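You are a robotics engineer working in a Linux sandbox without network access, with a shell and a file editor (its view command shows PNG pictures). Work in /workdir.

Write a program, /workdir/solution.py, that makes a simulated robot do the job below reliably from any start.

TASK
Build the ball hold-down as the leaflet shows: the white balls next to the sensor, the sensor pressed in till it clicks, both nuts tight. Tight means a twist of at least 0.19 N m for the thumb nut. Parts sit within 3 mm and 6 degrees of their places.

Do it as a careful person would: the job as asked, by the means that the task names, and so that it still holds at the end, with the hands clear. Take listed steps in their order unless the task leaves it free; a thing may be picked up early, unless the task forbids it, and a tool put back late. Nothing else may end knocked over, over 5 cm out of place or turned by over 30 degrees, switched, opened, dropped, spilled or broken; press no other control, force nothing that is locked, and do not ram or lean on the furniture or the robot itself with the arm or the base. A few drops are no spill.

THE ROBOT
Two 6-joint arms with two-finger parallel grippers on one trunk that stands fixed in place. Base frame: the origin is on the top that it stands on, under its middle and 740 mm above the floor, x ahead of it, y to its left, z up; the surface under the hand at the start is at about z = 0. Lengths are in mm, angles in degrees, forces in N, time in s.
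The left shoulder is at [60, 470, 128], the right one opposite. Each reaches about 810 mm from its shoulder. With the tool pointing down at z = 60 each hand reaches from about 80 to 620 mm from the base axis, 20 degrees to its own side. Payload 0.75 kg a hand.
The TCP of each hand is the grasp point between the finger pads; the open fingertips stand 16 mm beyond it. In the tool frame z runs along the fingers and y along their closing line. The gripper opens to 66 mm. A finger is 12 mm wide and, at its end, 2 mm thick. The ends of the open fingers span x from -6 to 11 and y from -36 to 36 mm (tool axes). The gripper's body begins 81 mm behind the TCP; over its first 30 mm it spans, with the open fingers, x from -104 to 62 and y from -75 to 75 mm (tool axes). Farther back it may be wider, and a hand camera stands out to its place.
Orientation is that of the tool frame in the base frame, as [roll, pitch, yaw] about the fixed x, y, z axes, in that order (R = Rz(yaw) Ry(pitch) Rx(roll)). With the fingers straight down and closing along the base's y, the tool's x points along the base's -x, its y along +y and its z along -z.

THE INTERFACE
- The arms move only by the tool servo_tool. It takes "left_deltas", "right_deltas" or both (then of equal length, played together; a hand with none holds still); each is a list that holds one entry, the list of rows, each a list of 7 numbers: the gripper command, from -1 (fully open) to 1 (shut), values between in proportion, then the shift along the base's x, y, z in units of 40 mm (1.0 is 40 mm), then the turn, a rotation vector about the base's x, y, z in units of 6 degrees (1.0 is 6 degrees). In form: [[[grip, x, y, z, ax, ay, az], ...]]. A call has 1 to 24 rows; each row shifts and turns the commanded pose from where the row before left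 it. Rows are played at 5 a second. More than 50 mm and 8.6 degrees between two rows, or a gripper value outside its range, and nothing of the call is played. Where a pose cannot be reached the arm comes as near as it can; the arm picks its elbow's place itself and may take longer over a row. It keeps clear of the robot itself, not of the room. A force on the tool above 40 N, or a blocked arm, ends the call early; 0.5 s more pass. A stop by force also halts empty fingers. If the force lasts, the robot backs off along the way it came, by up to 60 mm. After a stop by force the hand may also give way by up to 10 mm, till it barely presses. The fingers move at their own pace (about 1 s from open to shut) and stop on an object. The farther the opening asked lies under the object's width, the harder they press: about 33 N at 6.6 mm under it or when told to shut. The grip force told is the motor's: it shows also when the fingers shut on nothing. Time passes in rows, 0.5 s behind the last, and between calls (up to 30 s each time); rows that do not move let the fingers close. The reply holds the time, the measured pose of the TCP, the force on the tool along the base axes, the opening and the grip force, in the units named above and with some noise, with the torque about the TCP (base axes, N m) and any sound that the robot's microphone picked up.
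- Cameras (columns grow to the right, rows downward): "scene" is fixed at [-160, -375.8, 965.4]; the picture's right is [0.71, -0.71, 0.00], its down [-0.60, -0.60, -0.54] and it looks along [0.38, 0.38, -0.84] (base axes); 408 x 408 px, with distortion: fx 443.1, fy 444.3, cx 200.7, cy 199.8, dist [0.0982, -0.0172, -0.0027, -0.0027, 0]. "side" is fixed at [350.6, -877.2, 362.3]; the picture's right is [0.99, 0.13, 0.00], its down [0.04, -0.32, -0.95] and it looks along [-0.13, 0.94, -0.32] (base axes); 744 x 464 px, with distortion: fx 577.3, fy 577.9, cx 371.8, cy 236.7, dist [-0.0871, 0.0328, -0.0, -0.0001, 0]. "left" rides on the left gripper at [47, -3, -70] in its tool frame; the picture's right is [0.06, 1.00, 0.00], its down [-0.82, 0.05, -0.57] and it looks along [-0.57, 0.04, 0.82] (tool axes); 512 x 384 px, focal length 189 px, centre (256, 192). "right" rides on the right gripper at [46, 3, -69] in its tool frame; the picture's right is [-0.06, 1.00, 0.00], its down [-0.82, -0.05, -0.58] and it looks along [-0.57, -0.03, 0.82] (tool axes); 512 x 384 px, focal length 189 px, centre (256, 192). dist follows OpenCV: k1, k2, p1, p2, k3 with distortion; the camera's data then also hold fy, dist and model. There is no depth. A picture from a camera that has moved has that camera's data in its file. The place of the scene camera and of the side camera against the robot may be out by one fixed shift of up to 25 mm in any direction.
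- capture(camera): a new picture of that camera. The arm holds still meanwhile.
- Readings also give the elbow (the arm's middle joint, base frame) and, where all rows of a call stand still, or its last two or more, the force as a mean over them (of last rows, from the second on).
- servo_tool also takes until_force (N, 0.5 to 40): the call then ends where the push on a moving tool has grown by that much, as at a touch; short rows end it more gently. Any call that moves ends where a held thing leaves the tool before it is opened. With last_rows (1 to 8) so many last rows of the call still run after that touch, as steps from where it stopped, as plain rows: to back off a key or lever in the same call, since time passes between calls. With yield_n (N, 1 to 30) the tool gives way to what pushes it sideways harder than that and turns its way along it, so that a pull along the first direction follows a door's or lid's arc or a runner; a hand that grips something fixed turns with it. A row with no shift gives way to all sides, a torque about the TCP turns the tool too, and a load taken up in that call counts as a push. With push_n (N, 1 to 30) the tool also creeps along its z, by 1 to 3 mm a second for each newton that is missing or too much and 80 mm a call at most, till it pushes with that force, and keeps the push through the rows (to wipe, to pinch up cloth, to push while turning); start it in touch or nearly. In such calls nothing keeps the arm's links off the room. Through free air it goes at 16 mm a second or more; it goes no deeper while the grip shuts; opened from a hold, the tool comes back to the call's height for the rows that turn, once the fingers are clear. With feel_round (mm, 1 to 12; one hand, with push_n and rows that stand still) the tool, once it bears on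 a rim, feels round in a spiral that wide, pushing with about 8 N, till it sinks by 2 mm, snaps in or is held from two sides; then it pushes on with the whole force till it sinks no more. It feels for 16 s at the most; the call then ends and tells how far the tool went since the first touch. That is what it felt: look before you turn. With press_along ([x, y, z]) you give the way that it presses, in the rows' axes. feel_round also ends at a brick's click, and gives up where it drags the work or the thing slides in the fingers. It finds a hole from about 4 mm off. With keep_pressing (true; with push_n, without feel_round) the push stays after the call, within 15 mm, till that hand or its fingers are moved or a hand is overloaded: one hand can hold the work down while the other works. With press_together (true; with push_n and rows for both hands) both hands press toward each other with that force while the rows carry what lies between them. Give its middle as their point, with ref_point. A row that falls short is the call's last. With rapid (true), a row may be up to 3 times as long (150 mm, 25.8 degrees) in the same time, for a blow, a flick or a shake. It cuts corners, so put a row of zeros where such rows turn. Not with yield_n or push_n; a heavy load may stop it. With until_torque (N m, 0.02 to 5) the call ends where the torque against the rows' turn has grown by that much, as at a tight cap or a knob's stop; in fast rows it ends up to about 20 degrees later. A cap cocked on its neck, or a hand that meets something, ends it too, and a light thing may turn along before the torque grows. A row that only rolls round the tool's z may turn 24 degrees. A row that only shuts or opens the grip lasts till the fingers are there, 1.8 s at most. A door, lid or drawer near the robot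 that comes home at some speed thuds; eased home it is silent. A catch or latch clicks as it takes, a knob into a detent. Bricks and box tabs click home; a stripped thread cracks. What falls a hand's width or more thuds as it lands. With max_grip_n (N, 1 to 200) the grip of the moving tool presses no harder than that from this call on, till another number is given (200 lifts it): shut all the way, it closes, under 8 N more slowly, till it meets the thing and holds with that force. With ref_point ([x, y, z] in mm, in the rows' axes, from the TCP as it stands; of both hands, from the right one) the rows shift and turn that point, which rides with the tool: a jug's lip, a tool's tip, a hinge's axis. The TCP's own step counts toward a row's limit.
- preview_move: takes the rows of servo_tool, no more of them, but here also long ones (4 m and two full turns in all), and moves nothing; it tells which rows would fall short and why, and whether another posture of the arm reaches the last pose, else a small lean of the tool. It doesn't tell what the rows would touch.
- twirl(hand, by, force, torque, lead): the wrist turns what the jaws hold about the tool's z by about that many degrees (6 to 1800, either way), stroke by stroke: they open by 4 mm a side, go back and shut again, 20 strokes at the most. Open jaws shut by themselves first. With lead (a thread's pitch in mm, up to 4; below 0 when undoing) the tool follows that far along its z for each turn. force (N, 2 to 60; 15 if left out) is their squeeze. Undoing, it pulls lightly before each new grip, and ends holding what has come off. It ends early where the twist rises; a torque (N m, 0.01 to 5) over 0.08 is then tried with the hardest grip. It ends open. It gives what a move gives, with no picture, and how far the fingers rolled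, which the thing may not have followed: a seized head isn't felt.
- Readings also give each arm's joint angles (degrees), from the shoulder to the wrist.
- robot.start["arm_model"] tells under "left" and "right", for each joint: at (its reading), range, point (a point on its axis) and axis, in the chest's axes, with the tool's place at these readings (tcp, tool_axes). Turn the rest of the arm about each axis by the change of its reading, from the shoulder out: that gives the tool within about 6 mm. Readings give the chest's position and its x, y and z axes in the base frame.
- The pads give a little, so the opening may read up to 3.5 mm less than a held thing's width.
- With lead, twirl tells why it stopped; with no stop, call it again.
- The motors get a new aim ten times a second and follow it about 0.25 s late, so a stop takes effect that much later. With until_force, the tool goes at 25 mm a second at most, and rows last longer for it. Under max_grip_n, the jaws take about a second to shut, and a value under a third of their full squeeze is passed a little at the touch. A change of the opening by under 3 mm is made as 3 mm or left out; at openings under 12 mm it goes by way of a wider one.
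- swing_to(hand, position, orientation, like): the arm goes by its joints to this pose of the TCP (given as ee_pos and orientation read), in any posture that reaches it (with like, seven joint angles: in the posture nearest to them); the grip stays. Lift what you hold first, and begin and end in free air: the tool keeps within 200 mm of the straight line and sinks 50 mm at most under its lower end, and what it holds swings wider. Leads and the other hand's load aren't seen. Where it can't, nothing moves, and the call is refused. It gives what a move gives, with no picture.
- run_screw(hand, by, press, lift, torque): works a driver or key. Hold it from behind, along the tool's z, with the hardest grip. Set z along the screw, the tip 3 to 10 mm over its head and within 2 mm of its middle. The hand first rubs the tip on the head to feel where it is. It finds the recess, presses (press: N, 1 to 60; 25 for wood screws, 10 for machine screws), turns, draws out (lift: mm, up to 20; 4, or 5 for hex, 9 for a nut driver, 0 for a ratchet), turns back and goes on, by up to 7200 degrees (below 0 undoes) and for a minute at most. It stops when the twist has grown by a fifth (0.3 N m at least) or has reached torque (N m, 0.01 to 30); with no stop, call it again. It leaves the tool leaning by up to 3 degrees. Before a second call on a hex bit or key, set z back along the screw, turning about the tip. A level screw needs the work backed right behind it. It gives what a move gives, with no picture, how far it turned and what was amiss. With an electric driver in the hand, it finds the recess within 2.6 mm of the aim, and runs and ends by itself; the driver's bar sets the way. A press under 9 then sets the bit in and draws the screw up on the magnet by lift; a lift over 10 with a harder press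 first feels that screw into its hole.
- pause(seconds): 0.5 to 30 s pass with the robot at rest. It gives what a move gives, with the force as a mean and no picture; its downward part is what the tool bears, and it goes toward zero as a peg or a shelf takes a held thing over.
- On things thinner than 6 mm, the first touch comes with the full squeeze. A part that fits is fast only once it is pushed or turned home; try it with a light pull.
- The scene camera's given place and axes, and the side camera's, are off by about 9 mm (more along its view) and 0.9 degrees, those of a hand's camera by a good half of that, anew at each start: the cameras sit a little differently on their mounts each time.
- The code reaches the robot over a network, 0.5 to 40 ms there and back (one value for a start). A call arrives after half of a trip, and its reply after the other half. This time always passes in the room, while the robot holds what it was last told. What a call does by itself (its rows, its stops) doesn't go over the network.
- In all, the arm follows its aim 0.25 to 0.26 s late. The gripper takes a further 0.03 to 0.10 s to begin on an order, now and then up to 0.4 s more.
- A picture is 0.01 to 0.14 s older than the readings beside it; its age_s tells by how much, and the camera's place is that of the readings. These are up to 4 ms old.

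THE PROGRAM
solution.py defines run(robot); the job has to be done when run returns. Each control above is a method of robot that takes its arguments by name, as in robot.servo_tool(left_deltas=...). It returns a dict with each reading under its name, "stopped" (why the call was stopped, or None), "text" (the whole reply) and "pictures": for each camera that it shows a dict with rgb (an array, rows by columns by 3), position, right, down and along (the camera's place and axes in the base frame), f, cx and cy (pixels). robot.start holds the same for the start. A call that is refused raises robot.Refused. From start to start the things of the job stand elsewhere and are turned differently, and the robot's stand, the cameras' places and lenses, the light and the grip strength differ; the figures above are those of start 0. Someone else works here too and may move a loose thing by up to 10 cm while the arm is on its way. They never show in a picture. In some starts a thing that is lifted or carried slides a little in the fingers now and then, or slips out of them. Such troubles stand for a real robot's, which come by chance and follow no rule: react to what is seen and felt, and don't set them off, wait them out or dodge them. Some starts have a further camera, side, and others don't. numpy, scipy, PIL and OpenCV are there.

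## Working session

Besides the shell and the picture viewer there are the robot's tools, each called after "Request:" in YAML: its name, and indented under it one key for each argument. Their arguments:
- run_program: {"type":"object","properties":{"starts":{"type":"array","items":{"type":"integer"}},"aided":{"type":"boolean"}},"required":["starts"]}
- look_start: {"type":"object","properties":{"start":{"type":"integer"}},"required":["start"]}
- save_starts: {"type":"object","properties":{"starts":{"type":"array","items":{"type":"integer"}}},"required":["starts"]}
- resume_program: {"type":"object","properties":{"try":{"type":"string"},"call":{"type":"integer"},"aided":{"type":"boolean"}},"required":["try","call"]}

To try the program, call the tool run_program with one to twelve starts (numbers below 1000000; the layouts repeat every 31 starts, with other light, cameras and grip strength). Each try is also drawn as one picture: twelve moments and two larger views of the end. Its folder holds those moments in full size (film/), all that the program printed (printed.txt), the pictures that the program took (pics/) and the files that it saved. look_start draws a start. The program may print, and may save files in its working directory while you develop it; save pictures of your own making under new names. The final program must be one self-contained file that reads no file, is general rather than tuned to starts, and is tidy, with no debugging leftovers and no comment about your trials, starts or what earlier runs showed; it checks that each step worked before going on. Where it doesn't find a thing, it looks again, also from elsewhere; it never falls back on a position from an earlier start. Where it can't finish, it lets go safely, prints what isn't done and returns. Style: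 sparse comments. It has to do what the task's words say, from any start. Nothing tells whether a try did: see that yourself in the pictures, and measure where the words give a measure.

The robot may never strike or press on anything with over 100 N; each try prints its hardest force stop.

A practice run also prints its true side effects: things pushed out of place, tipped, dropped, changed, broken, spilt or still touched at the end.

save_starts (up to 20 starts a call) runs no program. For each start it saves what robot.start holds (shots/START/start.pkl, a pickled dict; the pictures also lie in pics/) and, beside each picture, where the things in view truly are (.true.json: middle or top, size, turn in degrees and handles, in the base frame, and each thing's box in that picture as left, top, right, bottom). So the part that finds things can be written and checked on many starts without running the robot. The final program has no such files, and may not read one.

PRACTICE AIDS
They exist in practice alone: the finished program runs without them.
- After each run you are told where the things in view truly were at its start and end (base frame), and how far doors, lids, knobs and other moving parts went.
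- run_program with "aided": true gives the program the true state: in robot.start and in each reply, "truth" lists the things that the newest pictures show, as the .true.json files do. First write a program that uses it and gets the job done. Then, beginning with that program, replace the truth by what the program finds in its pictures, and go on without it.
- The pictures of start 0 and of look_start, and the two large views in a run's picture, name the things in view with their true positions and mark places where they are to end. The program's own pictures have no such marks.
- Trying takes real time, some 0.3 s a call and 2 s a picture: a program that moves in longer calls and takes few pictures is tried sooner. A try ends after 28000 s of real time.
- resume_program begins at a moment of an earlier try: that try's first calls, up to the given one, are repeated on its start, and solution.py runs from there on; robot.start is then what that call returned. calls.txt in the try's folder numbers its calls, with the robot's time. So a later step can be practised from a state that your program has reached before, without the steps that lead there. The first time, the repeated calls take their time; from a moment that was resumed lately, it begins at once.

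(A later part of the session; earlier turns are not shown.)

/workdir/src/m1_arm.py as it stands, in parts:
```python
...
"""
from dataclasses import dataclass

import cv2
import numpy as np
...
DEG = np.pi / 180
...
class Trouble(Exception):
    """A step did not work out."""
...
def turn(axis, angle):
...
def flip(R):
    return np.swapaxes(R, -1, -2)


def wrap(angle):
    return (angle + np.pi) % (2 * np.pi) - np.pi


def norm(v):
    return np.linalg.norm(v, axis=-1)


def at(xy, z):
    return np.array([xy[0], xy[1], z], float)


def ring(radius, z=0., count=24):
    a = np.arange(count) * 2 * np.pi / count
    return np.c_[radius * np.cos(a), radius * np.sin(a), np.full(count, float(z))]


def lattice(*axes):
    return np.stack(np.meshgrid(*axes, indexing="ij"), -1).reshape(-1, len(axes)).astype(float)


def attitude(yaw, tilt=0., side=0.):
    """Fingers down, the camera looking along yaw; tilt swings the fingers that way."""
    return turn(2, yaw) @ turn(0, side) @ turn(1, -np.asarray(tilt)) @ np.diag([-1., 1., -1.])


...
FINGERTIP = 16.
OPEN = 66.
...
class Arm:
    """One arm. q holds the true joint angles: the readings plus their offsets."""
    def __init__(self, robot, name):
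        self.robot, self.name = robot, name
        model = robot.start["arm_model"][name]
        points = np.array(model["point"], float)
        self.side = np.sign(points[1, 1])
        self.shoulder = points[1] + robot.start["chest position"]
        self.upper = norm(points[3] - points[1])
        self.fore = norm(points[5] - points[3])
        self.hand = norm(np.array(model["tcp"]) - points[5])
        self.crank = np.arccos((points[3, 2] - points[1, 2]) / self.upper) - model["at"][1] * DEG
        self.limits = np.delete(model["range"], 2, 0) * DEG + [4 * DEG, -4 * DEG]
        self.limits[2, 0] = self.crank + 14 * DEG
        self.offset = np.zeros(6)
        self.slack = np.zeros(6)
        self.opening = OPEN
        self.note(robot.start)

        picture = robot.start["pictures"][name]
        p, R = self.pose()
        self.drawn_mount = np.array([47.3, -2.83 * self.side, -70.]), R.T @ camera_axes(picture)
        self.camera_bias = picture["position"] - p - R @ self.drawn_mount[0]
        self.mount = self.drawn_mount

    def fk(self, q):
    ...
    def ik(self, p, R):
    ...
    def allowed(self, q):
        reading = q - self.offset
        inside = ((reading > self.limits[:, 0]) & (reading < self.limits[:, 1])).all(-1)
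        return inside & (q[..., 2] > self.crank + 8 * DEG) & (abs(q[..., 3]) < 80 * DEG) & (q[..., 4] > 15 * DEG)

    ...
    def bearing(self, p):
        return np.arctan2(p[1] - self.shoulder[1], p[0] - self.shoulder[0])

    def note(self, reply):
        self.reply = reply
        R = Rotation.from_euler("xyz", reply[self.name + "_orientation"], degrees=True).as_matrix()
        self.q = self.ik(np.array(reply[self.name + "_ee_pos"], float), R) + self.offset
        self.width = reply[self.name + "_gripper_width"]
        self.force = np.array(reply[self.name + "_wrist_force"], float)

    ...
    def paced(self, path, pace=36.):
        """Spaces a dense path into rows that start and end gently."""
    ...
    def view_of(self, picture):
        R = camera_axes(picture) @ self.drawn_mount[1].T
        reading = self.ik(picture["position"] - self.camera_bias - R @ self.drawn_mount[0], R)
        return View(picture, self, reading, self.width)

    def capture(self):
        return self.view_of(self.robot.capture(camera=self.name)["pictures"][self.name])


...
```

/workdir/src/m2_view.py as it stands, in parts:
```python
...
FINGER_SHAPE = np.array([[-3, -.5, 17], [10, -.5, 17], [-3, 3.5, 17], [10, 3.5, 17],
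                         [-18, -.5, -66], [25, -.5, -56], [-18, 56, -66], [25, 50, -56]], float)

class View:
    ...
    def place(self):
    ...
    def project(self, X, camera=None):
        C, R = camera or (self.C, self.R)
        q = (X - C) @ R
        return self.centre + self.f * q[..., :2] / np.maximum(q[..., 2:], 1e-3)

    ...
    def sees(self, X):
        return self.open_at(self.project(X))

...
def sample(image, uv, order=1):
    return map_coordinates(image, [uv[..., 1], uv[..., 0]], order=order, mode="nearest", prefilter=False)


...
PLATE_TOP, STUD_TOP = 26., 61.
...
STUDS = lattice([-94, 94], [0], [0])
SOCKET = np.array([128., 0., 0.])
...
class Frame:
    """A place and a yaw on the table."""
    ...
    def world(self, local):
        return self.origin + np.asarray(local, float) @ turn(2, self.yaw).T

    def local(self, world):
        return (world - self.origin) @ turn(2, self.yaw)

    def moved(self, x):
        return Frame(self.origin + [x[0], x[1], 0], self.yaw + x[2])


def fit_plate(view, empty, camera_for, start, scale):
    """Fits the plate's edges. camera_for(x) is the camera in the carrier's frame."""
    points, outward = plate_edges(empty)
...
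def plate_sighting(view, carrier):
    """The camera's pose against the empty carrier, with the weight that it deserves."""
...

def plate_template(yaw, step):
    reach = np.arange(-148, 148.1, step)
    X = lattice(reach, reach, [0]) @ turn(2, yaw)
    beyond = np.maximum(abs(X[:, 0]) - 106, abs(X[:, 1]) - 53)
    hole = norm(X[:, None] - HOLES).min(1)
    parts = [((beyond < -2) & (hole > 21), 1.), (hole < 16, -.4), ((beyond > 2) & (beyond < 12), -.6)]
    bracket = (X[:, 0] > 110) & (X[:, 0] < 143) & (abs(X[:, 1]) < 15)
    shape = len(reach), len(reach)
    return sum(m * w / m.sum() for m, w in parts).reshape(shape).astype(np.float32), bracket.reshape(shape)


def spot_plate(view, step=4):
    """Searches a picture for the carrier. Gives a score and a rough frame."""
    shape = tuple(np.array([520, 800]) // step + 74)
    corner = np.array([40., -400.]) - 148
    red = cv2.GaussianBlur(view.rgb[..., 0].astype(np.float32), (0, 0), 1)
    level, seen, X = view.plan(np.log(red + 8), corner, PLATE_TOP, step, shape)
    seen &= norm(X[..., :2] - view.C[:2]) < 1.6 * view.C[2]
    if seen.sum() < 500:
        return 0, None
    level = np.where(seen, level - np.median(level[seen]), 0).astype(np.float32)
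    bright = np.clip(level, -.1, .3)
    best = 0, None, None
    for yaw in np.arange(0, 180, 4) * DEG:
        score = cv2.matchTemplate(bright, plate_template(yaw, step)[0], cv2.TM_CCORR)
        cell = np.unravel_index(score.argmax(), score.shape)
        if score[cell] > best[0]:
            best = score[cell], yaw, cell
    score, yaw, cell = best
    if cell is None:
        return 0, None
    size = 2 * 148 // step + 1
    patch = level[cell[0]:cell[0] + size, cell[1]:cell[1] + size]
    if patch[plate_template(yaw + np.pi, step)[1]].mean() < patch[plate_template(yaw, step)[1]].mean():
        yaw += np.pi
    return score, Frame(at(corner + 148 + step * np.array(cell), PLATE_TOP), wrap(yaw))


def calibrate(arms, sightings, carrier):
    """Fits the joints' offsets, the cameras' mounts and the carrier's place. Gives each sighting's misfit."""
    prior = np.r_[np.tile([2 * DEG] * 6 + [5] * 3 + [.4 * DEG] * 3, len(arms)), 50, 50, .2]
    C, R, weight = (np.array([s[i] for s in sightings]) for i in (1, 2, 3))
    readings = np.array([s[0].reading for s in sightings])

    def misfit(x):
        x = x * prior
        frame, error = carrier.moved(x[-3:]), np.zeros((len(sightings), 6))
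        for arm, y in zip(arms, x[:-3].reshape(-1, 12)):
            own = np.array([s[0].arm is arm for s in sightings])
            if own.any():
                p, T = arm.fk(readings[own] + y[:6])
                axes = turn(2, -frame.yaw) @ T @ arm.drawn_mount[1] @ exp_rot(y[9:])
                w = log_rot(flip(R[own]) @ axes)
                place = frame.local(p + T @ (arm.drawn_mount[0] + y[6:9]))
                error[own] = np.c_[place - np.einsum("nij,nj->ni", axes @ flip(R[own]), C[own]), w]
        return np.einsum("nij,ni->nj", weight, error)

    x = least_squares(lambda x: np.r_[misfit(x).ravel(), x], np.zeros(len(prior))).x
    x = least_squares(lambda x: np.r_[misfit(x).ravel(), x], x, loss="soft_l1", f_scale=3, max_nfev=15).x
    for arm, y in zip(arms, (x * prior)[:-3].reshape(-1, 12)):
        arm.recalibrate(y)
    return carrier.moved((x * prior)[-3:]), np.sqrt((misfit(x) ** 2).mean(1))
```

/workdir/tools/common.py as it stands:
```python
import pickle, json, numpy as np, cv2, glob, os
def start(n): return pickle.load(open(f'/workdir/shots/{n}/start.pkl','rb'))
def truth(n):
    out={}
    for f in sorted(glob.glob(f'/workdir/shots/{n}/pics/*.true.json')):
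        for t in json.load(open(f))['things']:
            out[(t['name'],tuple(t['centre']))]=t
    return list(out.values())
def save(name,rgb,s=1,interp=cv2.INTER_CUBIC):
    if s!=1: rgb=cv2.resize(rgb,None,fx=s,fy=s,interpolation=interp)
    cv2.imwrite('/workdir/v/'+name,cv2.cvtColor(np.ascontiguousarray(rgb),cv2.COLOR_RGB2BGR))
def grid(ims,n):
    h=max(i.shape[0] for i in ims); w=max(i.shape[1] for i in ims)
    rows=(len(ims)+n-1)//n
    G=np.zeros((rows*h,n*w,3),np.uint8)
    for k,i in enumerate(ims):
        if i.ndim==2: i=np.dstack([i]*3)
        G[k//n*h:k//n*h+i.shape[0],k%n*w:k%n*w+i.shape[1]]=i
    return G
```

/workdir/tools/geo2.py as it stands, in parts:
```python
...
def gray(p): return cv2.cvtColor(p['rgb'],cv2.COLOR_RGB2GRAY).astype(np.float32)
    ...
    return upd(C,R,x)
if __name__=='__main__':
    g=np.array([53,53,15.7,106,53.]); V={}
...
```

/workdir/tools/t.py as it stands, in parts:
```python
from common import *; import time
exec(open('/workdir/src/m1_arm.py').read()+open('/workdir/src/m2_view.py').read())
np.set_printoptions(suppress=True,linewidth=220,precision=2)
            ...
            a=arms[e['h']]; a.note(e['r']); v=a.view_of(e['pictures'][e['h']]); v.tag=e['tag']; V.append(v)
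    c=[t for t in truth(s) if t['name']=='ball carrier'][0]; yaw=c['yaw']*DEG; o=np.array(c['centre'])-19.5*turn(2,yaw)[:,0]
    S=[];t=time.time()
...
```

View /workdir/v/a.png

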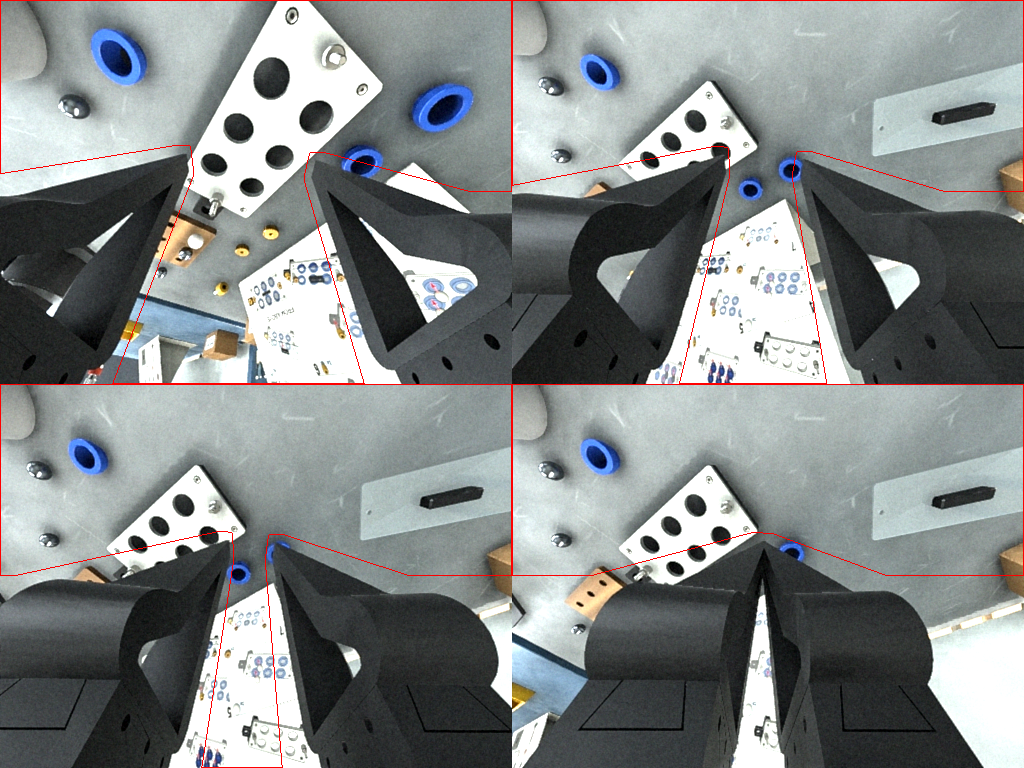

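```bash
cd /workdir/src
python - <<'E'
s=open('m2_view.py').read()
s=s.replace("[-18, -.5, -66], [25, -.5, -56], [-18, 56, -66], [25, 50, -56]]","[-18, 1, -66], [22, 1, -56], [-18, 56, -66], [21, 50, -56]]")
a=s.index("    score, yaw, cell = best"); b=s.index("def calibrate")
s=s[:a]+'''    return best


'''+s[b:]
s=s.replace('''    best = 0, None, None
''','''    best = 0, None
''').replace("plate_template(yaw, step)[0], cv2","plate_template(yaw, step), cv2").replace("best = score[cell], yaw, cell","best = score[cell], Frame(at(corner + 148 + step * np.array(cell), PLATE_TOP), yaw)")
s=s.replace('''    bracket = (X[:, 0] > 110) & (X[:, 0] < 143) & (abs(X[:, 1]) < 15)
    shape = len(reach), len(reach)
    return sum(m * w / m.sum() for m, w in parts).reshape(shape).astype(np.float32), bracket.reshape(shape)
''','''    return sum(m * w / m.sum() for m, w in parts).reshape(len(reach), -1).astype(np.float32)
''').replace("def plate_template","@lru_cache(maxsize=None)\ndef plate_template")
s=s.replace('''Gives a score and a rough frame."""''','''Gives a score and a rough frame, either way round."""''')
s=s.replace('''    def moved(self, x):
        return Frame(self.origin + [x[0], x[1], 0], self.yaw + x[2])
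''','''    def moved(self, x):
        return Frame(self.origin + [x[0], x[1], 0], self.yaw + x[2])

    def facing(self, yaw):
        return Frame(self.origin, yaw + wrap(2 * (self.yaw - yaw)) / 2)
''')
s=s.replace('''def calibrate''','''def toward_bracket(carrier, views):
    """The carrier's frame, turned so that its x points to the black bracket."""
    patch = lattice([114, 120, 136, 142], [-13, 13], [0])
    shades = []
    for frame in (carrier, carrier.moved([0, 0, np.pi])):
        seen = [np.median(sample(v.gray, v.project(frame.world(patch)))) / np.median(v.gray[:150])
                for v in views if v.sees(frame.world(patch)).all()]
        shades.append(np.median(seen) if seen else .65)
    return carrier.moved([0, 0, np.pi * (shades[1] < shades[0])])


def calibrate''')
open('m2_view.py','w').write(s)
s=open('m1_arm.py').read().replace("from dataclasses import dataclass\n","from dataclasses import dataclass\nfrom functools import lru_cache\n"); open('m1_arm.py','w').write(s)
E
cat > m4_plan.py <<'E'

# ---------------------------------------------------------------- keeping clear

LEAFLET_HALF_WIDTH, LEAFLET_SLOPE = 225., .3


def gripper_cloud(opening):
    points = []
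    for depth in (0, 6, 13, 22, 32, 44, 58, 76):
        for y in np.linspace(opening / 2, opening / 2 + 2.5 + .5 * depth, 2 if depth < 30 else 4):
            for x in np.linspace(-4 - .17 * depth, 9 + .2 * depth, 2 if depth < 13 else 3):
                points += [[x, y, FINGERTIP - depth], [x, -y, FINGERTIP - depth]]
    camera = lattice([40, 62], [-22, 0, 22], [-80, -62])
    body = lattice(np.linspace(-104, 62, 7), np.linspace(-75, 75, 7), [-81])
    back = lattice(np.linspace(-120, 62, 6), [-70, -25, 25, 70], [-120, -155])
    back = back[(abs(back[:, 1]) > 50) | (back[:, 0] < -100) | (back[:, 0] > 50)]
    return np.vstack([points, camera, body, back, ring(45, -215, 8)])


def post_distance(X, xy, radius, top):
    return np.hypot(np.maximum(norm(X[..., :2] - xy[:2]) - radius, 0), np.maximum(X[..., 2] - top, 0))


def block_distance(X, frame, half_length, half_width, top):
    flat = np.maximum(abs(frame.local(X)[..., :2]) - [half_length, half_width], 0)
    return np.hypot(norm(flat), np.maximum(X[..., 2] - top, 0))


def trunk_distance(X):
    lean = np.clip(X[..., 2] - 130, 0, None) * .3
    pole = np.hypot(X[..., 0] + lean, X[..., 1]) - 24
    return np.minimum(pole, np.minimum(post_distance(X, np.zeros(2), 53, 46), post_distance(X, np.zeros(2), 42, 112)))


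def leaflet_distance(X, leaflet):
    x, y, z = np.moveaxis(leaflet.local(X), -1, 0)
    gaps = np.stack([(LEAFLET_SLOPE * z - x) * .95, abs(y) - LEAFLET_HALF_WIDTH, z - 380], -1)
    return np.where((gaps > 0).any(-1), norm(np.maximum(gaps, 0)), gaps.max(-1))


class Room:
    """What stands on the table, as far as it is known."""

    def __init__(self):
        self.leaflet = Frame(np.array([400., 0., 0.]), 0.)
        self.carrier = None
        self.tray = None
        self.things = []
        self.fitted = []

    def distance(self, X, ignore=None):
        """The least distance from each set of points (the last axis but one) to anything but the table."""
        flat = X.reshape(-1, 3)
        d = np.minimum(trunk_distance(flat), leaflet_distance(flat, self.leaflet))
        low = flat[:, 2] < 110
        near = flat[low]
        if len(near):
            gaps = [d[low]]
            posts = [post for thing in self.things if thing is not ignore for post in thing.posts()]
            if self.carrier:
                gaps.append(block_distance(near, self.carrier, 106, 53, PLATE_TOP))
                gaps.append(block_distance(near, Frame(self.carrier.world(SOCKET), self.carrier.yaw), 19, 17, PLATE_TOP))
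                posts += [(self.carrier.world(place), radius, top) for place, radius, top in self.fitted]
                posts += [(stud, radius, top) for stud in self.carrier.world(STUDS)
                          for radius, top in ((8, 39), (3, STUD_TOP)) if ignore != "studs"]
            if self.tray:
                gaps.append(block_distance(near, *self.tray, 12))
            lower, upper = near.min(0)[:2] - 60, near.max(0)[:2] + 60
            gaps += [post_distance(near, *post) for post in posts if ((post[0][:2] > lower) & (post[0][:2] < upper)).all()]
            d[low] = np.min(gaps, axis=0)
        return d.reshape(X.shape[:-1]).min(-1)

    def clearance(self, arm, q, cloud, ignore=None, table=True):
        p, R = arm.fk(q)
        X = p[..., None, :] + cloud @ flip(R)
        wrist = p - arm.hand * R[..., 2]
        elbow = arm.shoulder + arm.upper * (turn(2, q[..., 0]) @ turn(1, q[..., 1] + arm.crank))[..., 2]
        forearm = wrist[..., None, :] + np.linspace(0, .6, 5)[:, None] * (elbow - wrist)[..., None, :]
        d = np.minimum(self.distance(X, ignore), self.distance(forearm) - 40)
        return np.minimum(d, X[..., cloud[:, 2] < (np.inf if table else -30), 2].min(-1))

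    def route(self, arm, goal, cloud, margin=22.):
        """A path through the joints' space that lifts or draws in as much as it needs to."""
        t = np.linspace(0, 1, 33)[:, None]
        ends = self.clearance(arm, np.array([arm.q, goal]), cloud)
        wanted = np.minimum(margin, np.minimum(ends[0] - 2 + 100 * t[:, 0], ends[1] - 2 + 100 * (1 - t[:, 0])))
        best = -np.inf, None
        for shoulder, elbow in ((0, 0), (-5, 0), (-10, 0), (-18, 5), (-25, 25), (-32, 15), (-40, 45), (-15, -10)):
            bump = np.clip(np.minimum(t, 1 - t) * 4, 0, 1)
            progress = np.clip((t - .12) / .76, 0, 1) if shoulder else t
            lift = np.array([0, shoulder, elbow, 0, -(shoulder + elbow) / 2, 0]) * DEG
            path = arm.q + progress * (goal - arm.q) + np.sin(bump * np.pi / 2) * lift
            span = np.sort([arm.q, goal], axis=0)
            path = np.clip(path, np.minimum(arm.limits[:, 0] + arm.offset, span[0]),
                           np.maximum(arm.limits[:, 1] + arm.offset, span[1]))
            shortfall = (self.clearance(arm, path, cloud) - wanted).min()
            if shortfall > best[0]:
                best = shortfall, path
            if shortfall >= 0:
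                break
        if best[0] < 6 - margin:
            raise Trouble("no clear way for the %s arm" % arm.name)
        return best[1]

E
cat > m5_setup.py <<'E'

# ---------------------------------------------------------------- getting to know the place

class Bench:
    """The two arms and what they have seen."""

    def __init__(self, robot):
        self.arms = [Arm(robot, "left"), Arm(robot, "right")]
        self.room = Room()
        self.views = [arm.view_of(robot.start["pictures"][arm.name]) for arm in self.arms]
        self.busy = None

    def home(self, arm):
        p = np.array([270., 450 * arm.side, 260.])
        return arm.ik(p, attitude(-arm.side * np.pi / 2))

    def travel(self, arm, goal, load=None):
        if self.busy not in (None, arm):
            self.travel(self.busy, self.home(self.busy))
        self.busy = arm
        cloud = gripper_cloud(arm.opening)
        cloud = cloud if load is None else np.vstack([cloud, load])
        for _ in range(3):
            if not arm.follow(arm.paced(self.room.route(arm, goal, cloud))):
                return
        raise Trouble("the %s arm is blocked" % arm.name)

    def look_from(self, arm, q):
        self.travel(arm, q)
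        return arm.capture()

    def survey(self, arm, x=270.):
        views = []
        for y in (450, 310, 170, 40):
            q = arm.ik(np.array([x, y * arm.side, 260.]), attitude(-arm.side * np.pi / 2))
            if arm.allowed(q):
                views.append(self.look_from(arm, q))
        return views

    def viewpoints(self, arm, target, distances, count):
        """Poses that look at the target and differ from each other as much as they can."""
        yaw, tilt, side, distance = lattice(np.arange(-90, 91, 30), [-15, 5, 25], [-18, 0, 18], distances).T
        R = attitude(arm.bearing(target) + yaw * DEG, tilt * DEG, side * DEG)
        offset = arm.mount[0] + distance[:, None] * [-.12, 0, 1]
        q = arm.ik(target - np.einsum("nij,nj->ni", R, offset), R)
        q = q[arm.allowed(q)]
        q = q[self.room.clearance(arm, q, gripper_cloud(OPEN)) > 45]
        chosen = []
        while len(chosen) < min(count, len(q)):
            spread = norm((q[:, None] - np.array(chosen or [q.mean(0)])) * [1, 2, 1.5, 1.5, 1.5, .6])
            chosen.append(q[spread.min(1).argmax()])
        return sorted(chosen, key=lambda q: q[5] * arm.side)

    def calibrate_on(self, arm, carrier):
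        views = [self.look_from(arm, q) for q in self.viewpoints(arm, carrier.origin, [200, 290], 7)]
        return views

    def set_up(self):
        left, right = self.arms
        self.travel(left, self.home(left))
        self.views += self.survey(right) + self.survey(left)
        score, carrier = max(map(spot_plate, self.views), key=lambda found: found[0])
        self.room.carrier = carrier
        self.room.leaflet = Frame(at([max(400, carrier.world(lattice([-106, 106], [-53, 53], [0]))[:, 0].max() + 20), 0], 0), 0.)
        for arm in self.arms:
            self.views += self.calibrate_on(arm, carrier)
        sightings = []
        for view in self.views:
            score, frame = spot_plate(view)
            sighting = frame and plate_sighting(view, frame.facing(carrier.yaw))
            if sighting:
                sightings.append(sighting)
        carrier, misfit = calibrate(self.arms, sightings, carrier)
        for view in self.views:
            view.place()
        self.room.carrier = toward_bracket(carrier, self.views)
        print(len(sightings), np.round(misfit, 1), self.room.carrier)

E
cat > dev.py <<'E'

# ================================================================ dev harness
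import pickle as _pk, time as _time, traceback as _tb
np.set_printoptions(suppress=True, linewidth=200, precision=1)
def _pack(r):
    r = dict(r); r.pop('text', None) if len(r.get('text', '')) < 0 else None
    r['pictures'] = {k: {**p, 'rgb': cv2.imencode('.png', p['rgb'])[1]} for k, p in (r.get('pictures') or {}).items()}
    return r
class Proxy:
    def __init__(s, robot):
        s._r = robot; s.start = robot.start; s.Refused = robot.Refused; s.log = [('start', {}, _pack(robot.start))]; s.n = 0; s.truth = robot.start.get('truth')
    def __getattr__(s, name):
        if name.startswith('_'): raise AttributeError(name)
        def call(**k):
            r = getattr(s._r, name)(**k); s.n += 1; s.log.append((name, k, _pack(r)))
            if r.get('truth'): s.truth = r['truth']
            return r
        return call
    def mark(s, tag, **k): s.log.append(('mark', dict(tag=tag, n=s.n, **k), {}))
    def save(s): _pk.dump(s.log, open('log.pkl', 'wb'))
E
cat > x1.py <<'E'
def run(robot):
    robot = Proxy(robot)
    _f = Arm.follow
    def follow(self, path, **o):
        r = _f(self, path, **o); robot.mark('follow', arm=self.name, path=np.array(path), q=self.q.copy(), slack=self.slack.copy()); return r
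    Arm.follow = follow
    try:
        b = Bench(robot); b.set_up()
    except Exception: _tb.print_exc()
    finally: robot.save()
E
cat > /workdir/build.sh <<'E'
#!/bin/bash
# usage: build.sh [tail files]; no args = final program
cd /workdir/src
if [ $# = 0 ]; then cat m[0-9]_*.py > ../solution.py; else cat m[0-9]_*.py dev.py "$@" > ../solution.py; fi
python -m py_compile ../solution.py && wc -l ../solution.py
E
chmod +x ../build.sh; ../build.sh x1.py
cat > ../tools/fake.py <<'E'
# kinematic stand-in to test planning code without the simulator
from common import *
import sys
exec(open('/workdir/solution.py').read())
class Fake:
    class Refused(Exception): pass
    def __init__(s,n):
        s.start=start(n); s.st={k:v for k,v in s.start.items() if k!='pictures'}; s.rows=0; s.calls=0
    def servo_tool(s,**k):
        for h in('left','right'):
            if h+'_deltas' in k:
                rows=np.array(k[h+'_deltas'][0]); p=np.array(s.st[h+'_ee_pos'],float); R=Rotation.from_euler('xyz',s.st[h+'_orientation'],degrees=True)
                assert norm(rows[:,1:4]).max()*40<=50 and norm(rows[:,4:]).max()*6<=8.6,(norm(rows[:,1:4]).max()*40,norm(rows[:,4:]).max()*6)
                for r in rows: p=p+r[1:4]*40; R=Rotation.from_rotvec(r[4:]*6*DEG)*R
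                s.st[h+'_ee_pos']=p; s.st[h+'_orientation']=R.as_euler('xyz',degrees=True); s.rows+=len(rows); s.calls+=1
        return dict(s.st,stopped=None)
if __name__=='__main__':
  for n in range(31):
    r=Fake(n); b=Bench(r); t=_time.time()
    c=[t for t in truth(n) if t['name']=='ball carrier'][0]; yaw=c['yaw']*DEG; carrier=Frame(at(np.array(c['centre'])-19.5*turn(2,yaw)[:,0],26),yaw)
    b.look_from=lambda arm,q: b.travel(arm,q)
    try:
        b.travel(b.arms[0],b.home(b.arms[0])); k=[len(b.survey(a)) for a in b.arms[::-1]]
        b.room.carrier=carrier; b.room.leaflet = Frame(at([max(400, carrier.world(lattice([-106, 106], [-53, 53], [0]))[:, 0].max() + 20), 0], 0), 0.)
        k+=[len(b.calibrate_on(a,carrier)) for a in b.arms]
        print(n,k,r.rows*.2+r.calls*.5,round(_time.time()-t,1),end=' | ')
    except Exception as e: print(n,repr(e))
E
cd ../tools; python fake.py
```

```text
666 ../solution.py
0 [4, 4, 7, 7] 60.400000000000006 0.2 | 1 [4, 4, 7, 7] 61.2 0.1 | 2 [4, 4, 7, 7] 62.0 0.1 | 3 [4, 4, 7, 7] 61.6 0.1 | 4 [4, 4, 7, 7] 58.400000000000006 0.1 | 5 [4, 4, 7, 7] 63.6 0.1 | 6 [4, 4, 7, 7] 64.30000000000001 0.1 | 7 [4, 4, 7, 7] 61.400000000000006 0.1 | 8 [4, 4, 7, 7] 61.0 0.2 | 9 [4, 4, 7, 7] 60.800000000000004 0.1 | 10 [4, 4, 7, 7] 59.400000000000006 0.2 | 11 [4, 4, 7, 7] 62.6 0.1 | 12 [4, 4, 7, 7] 60.2 0.1 | 13 [4, 4, 7, 7] 60.2 0.1 | 14 [4, 4, 7, 7] 63.2 0.1 | 15 [4, 4, 7, 7] 62.0 0.1 | 16 [4, 4, 7, 7] 59.6 0.1 | 17 [4, 4, 7, 7] 58.6 0.1 | 18 [4, 4, 7, 7] 64.80000000000001 0.2 | 19 [4, 4, 7, 7] 64.1 0.2 | 20 [4, 4, 7, 7] 62.800000000000004 0.2 | 21 [4, 4, 7, 7] 62.6 0.1 | 22 [4, 4, 7, 7] 62.800000000000004 0.1 | 23 [4, 4, 7, 7] 59.2 0.2 | 24 [4, 4, 7, 7] 62.900000000000006 0.1 | 25 [4, 4, 7, 7] 60.0 0.1 | 26 [4, 4, 7, 7] 62.800000000000004 0.1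 | 27 [4, 4, 7, 7] 60.2 0.1 | 28 [4, 4, 7, 7] 61.800000000000004 0.1 | 29 [4, 4, 7, 7] 60.400000000000006 0.1 | 30 [4, 4, 7, 7] 60.0 0.1 | 
```

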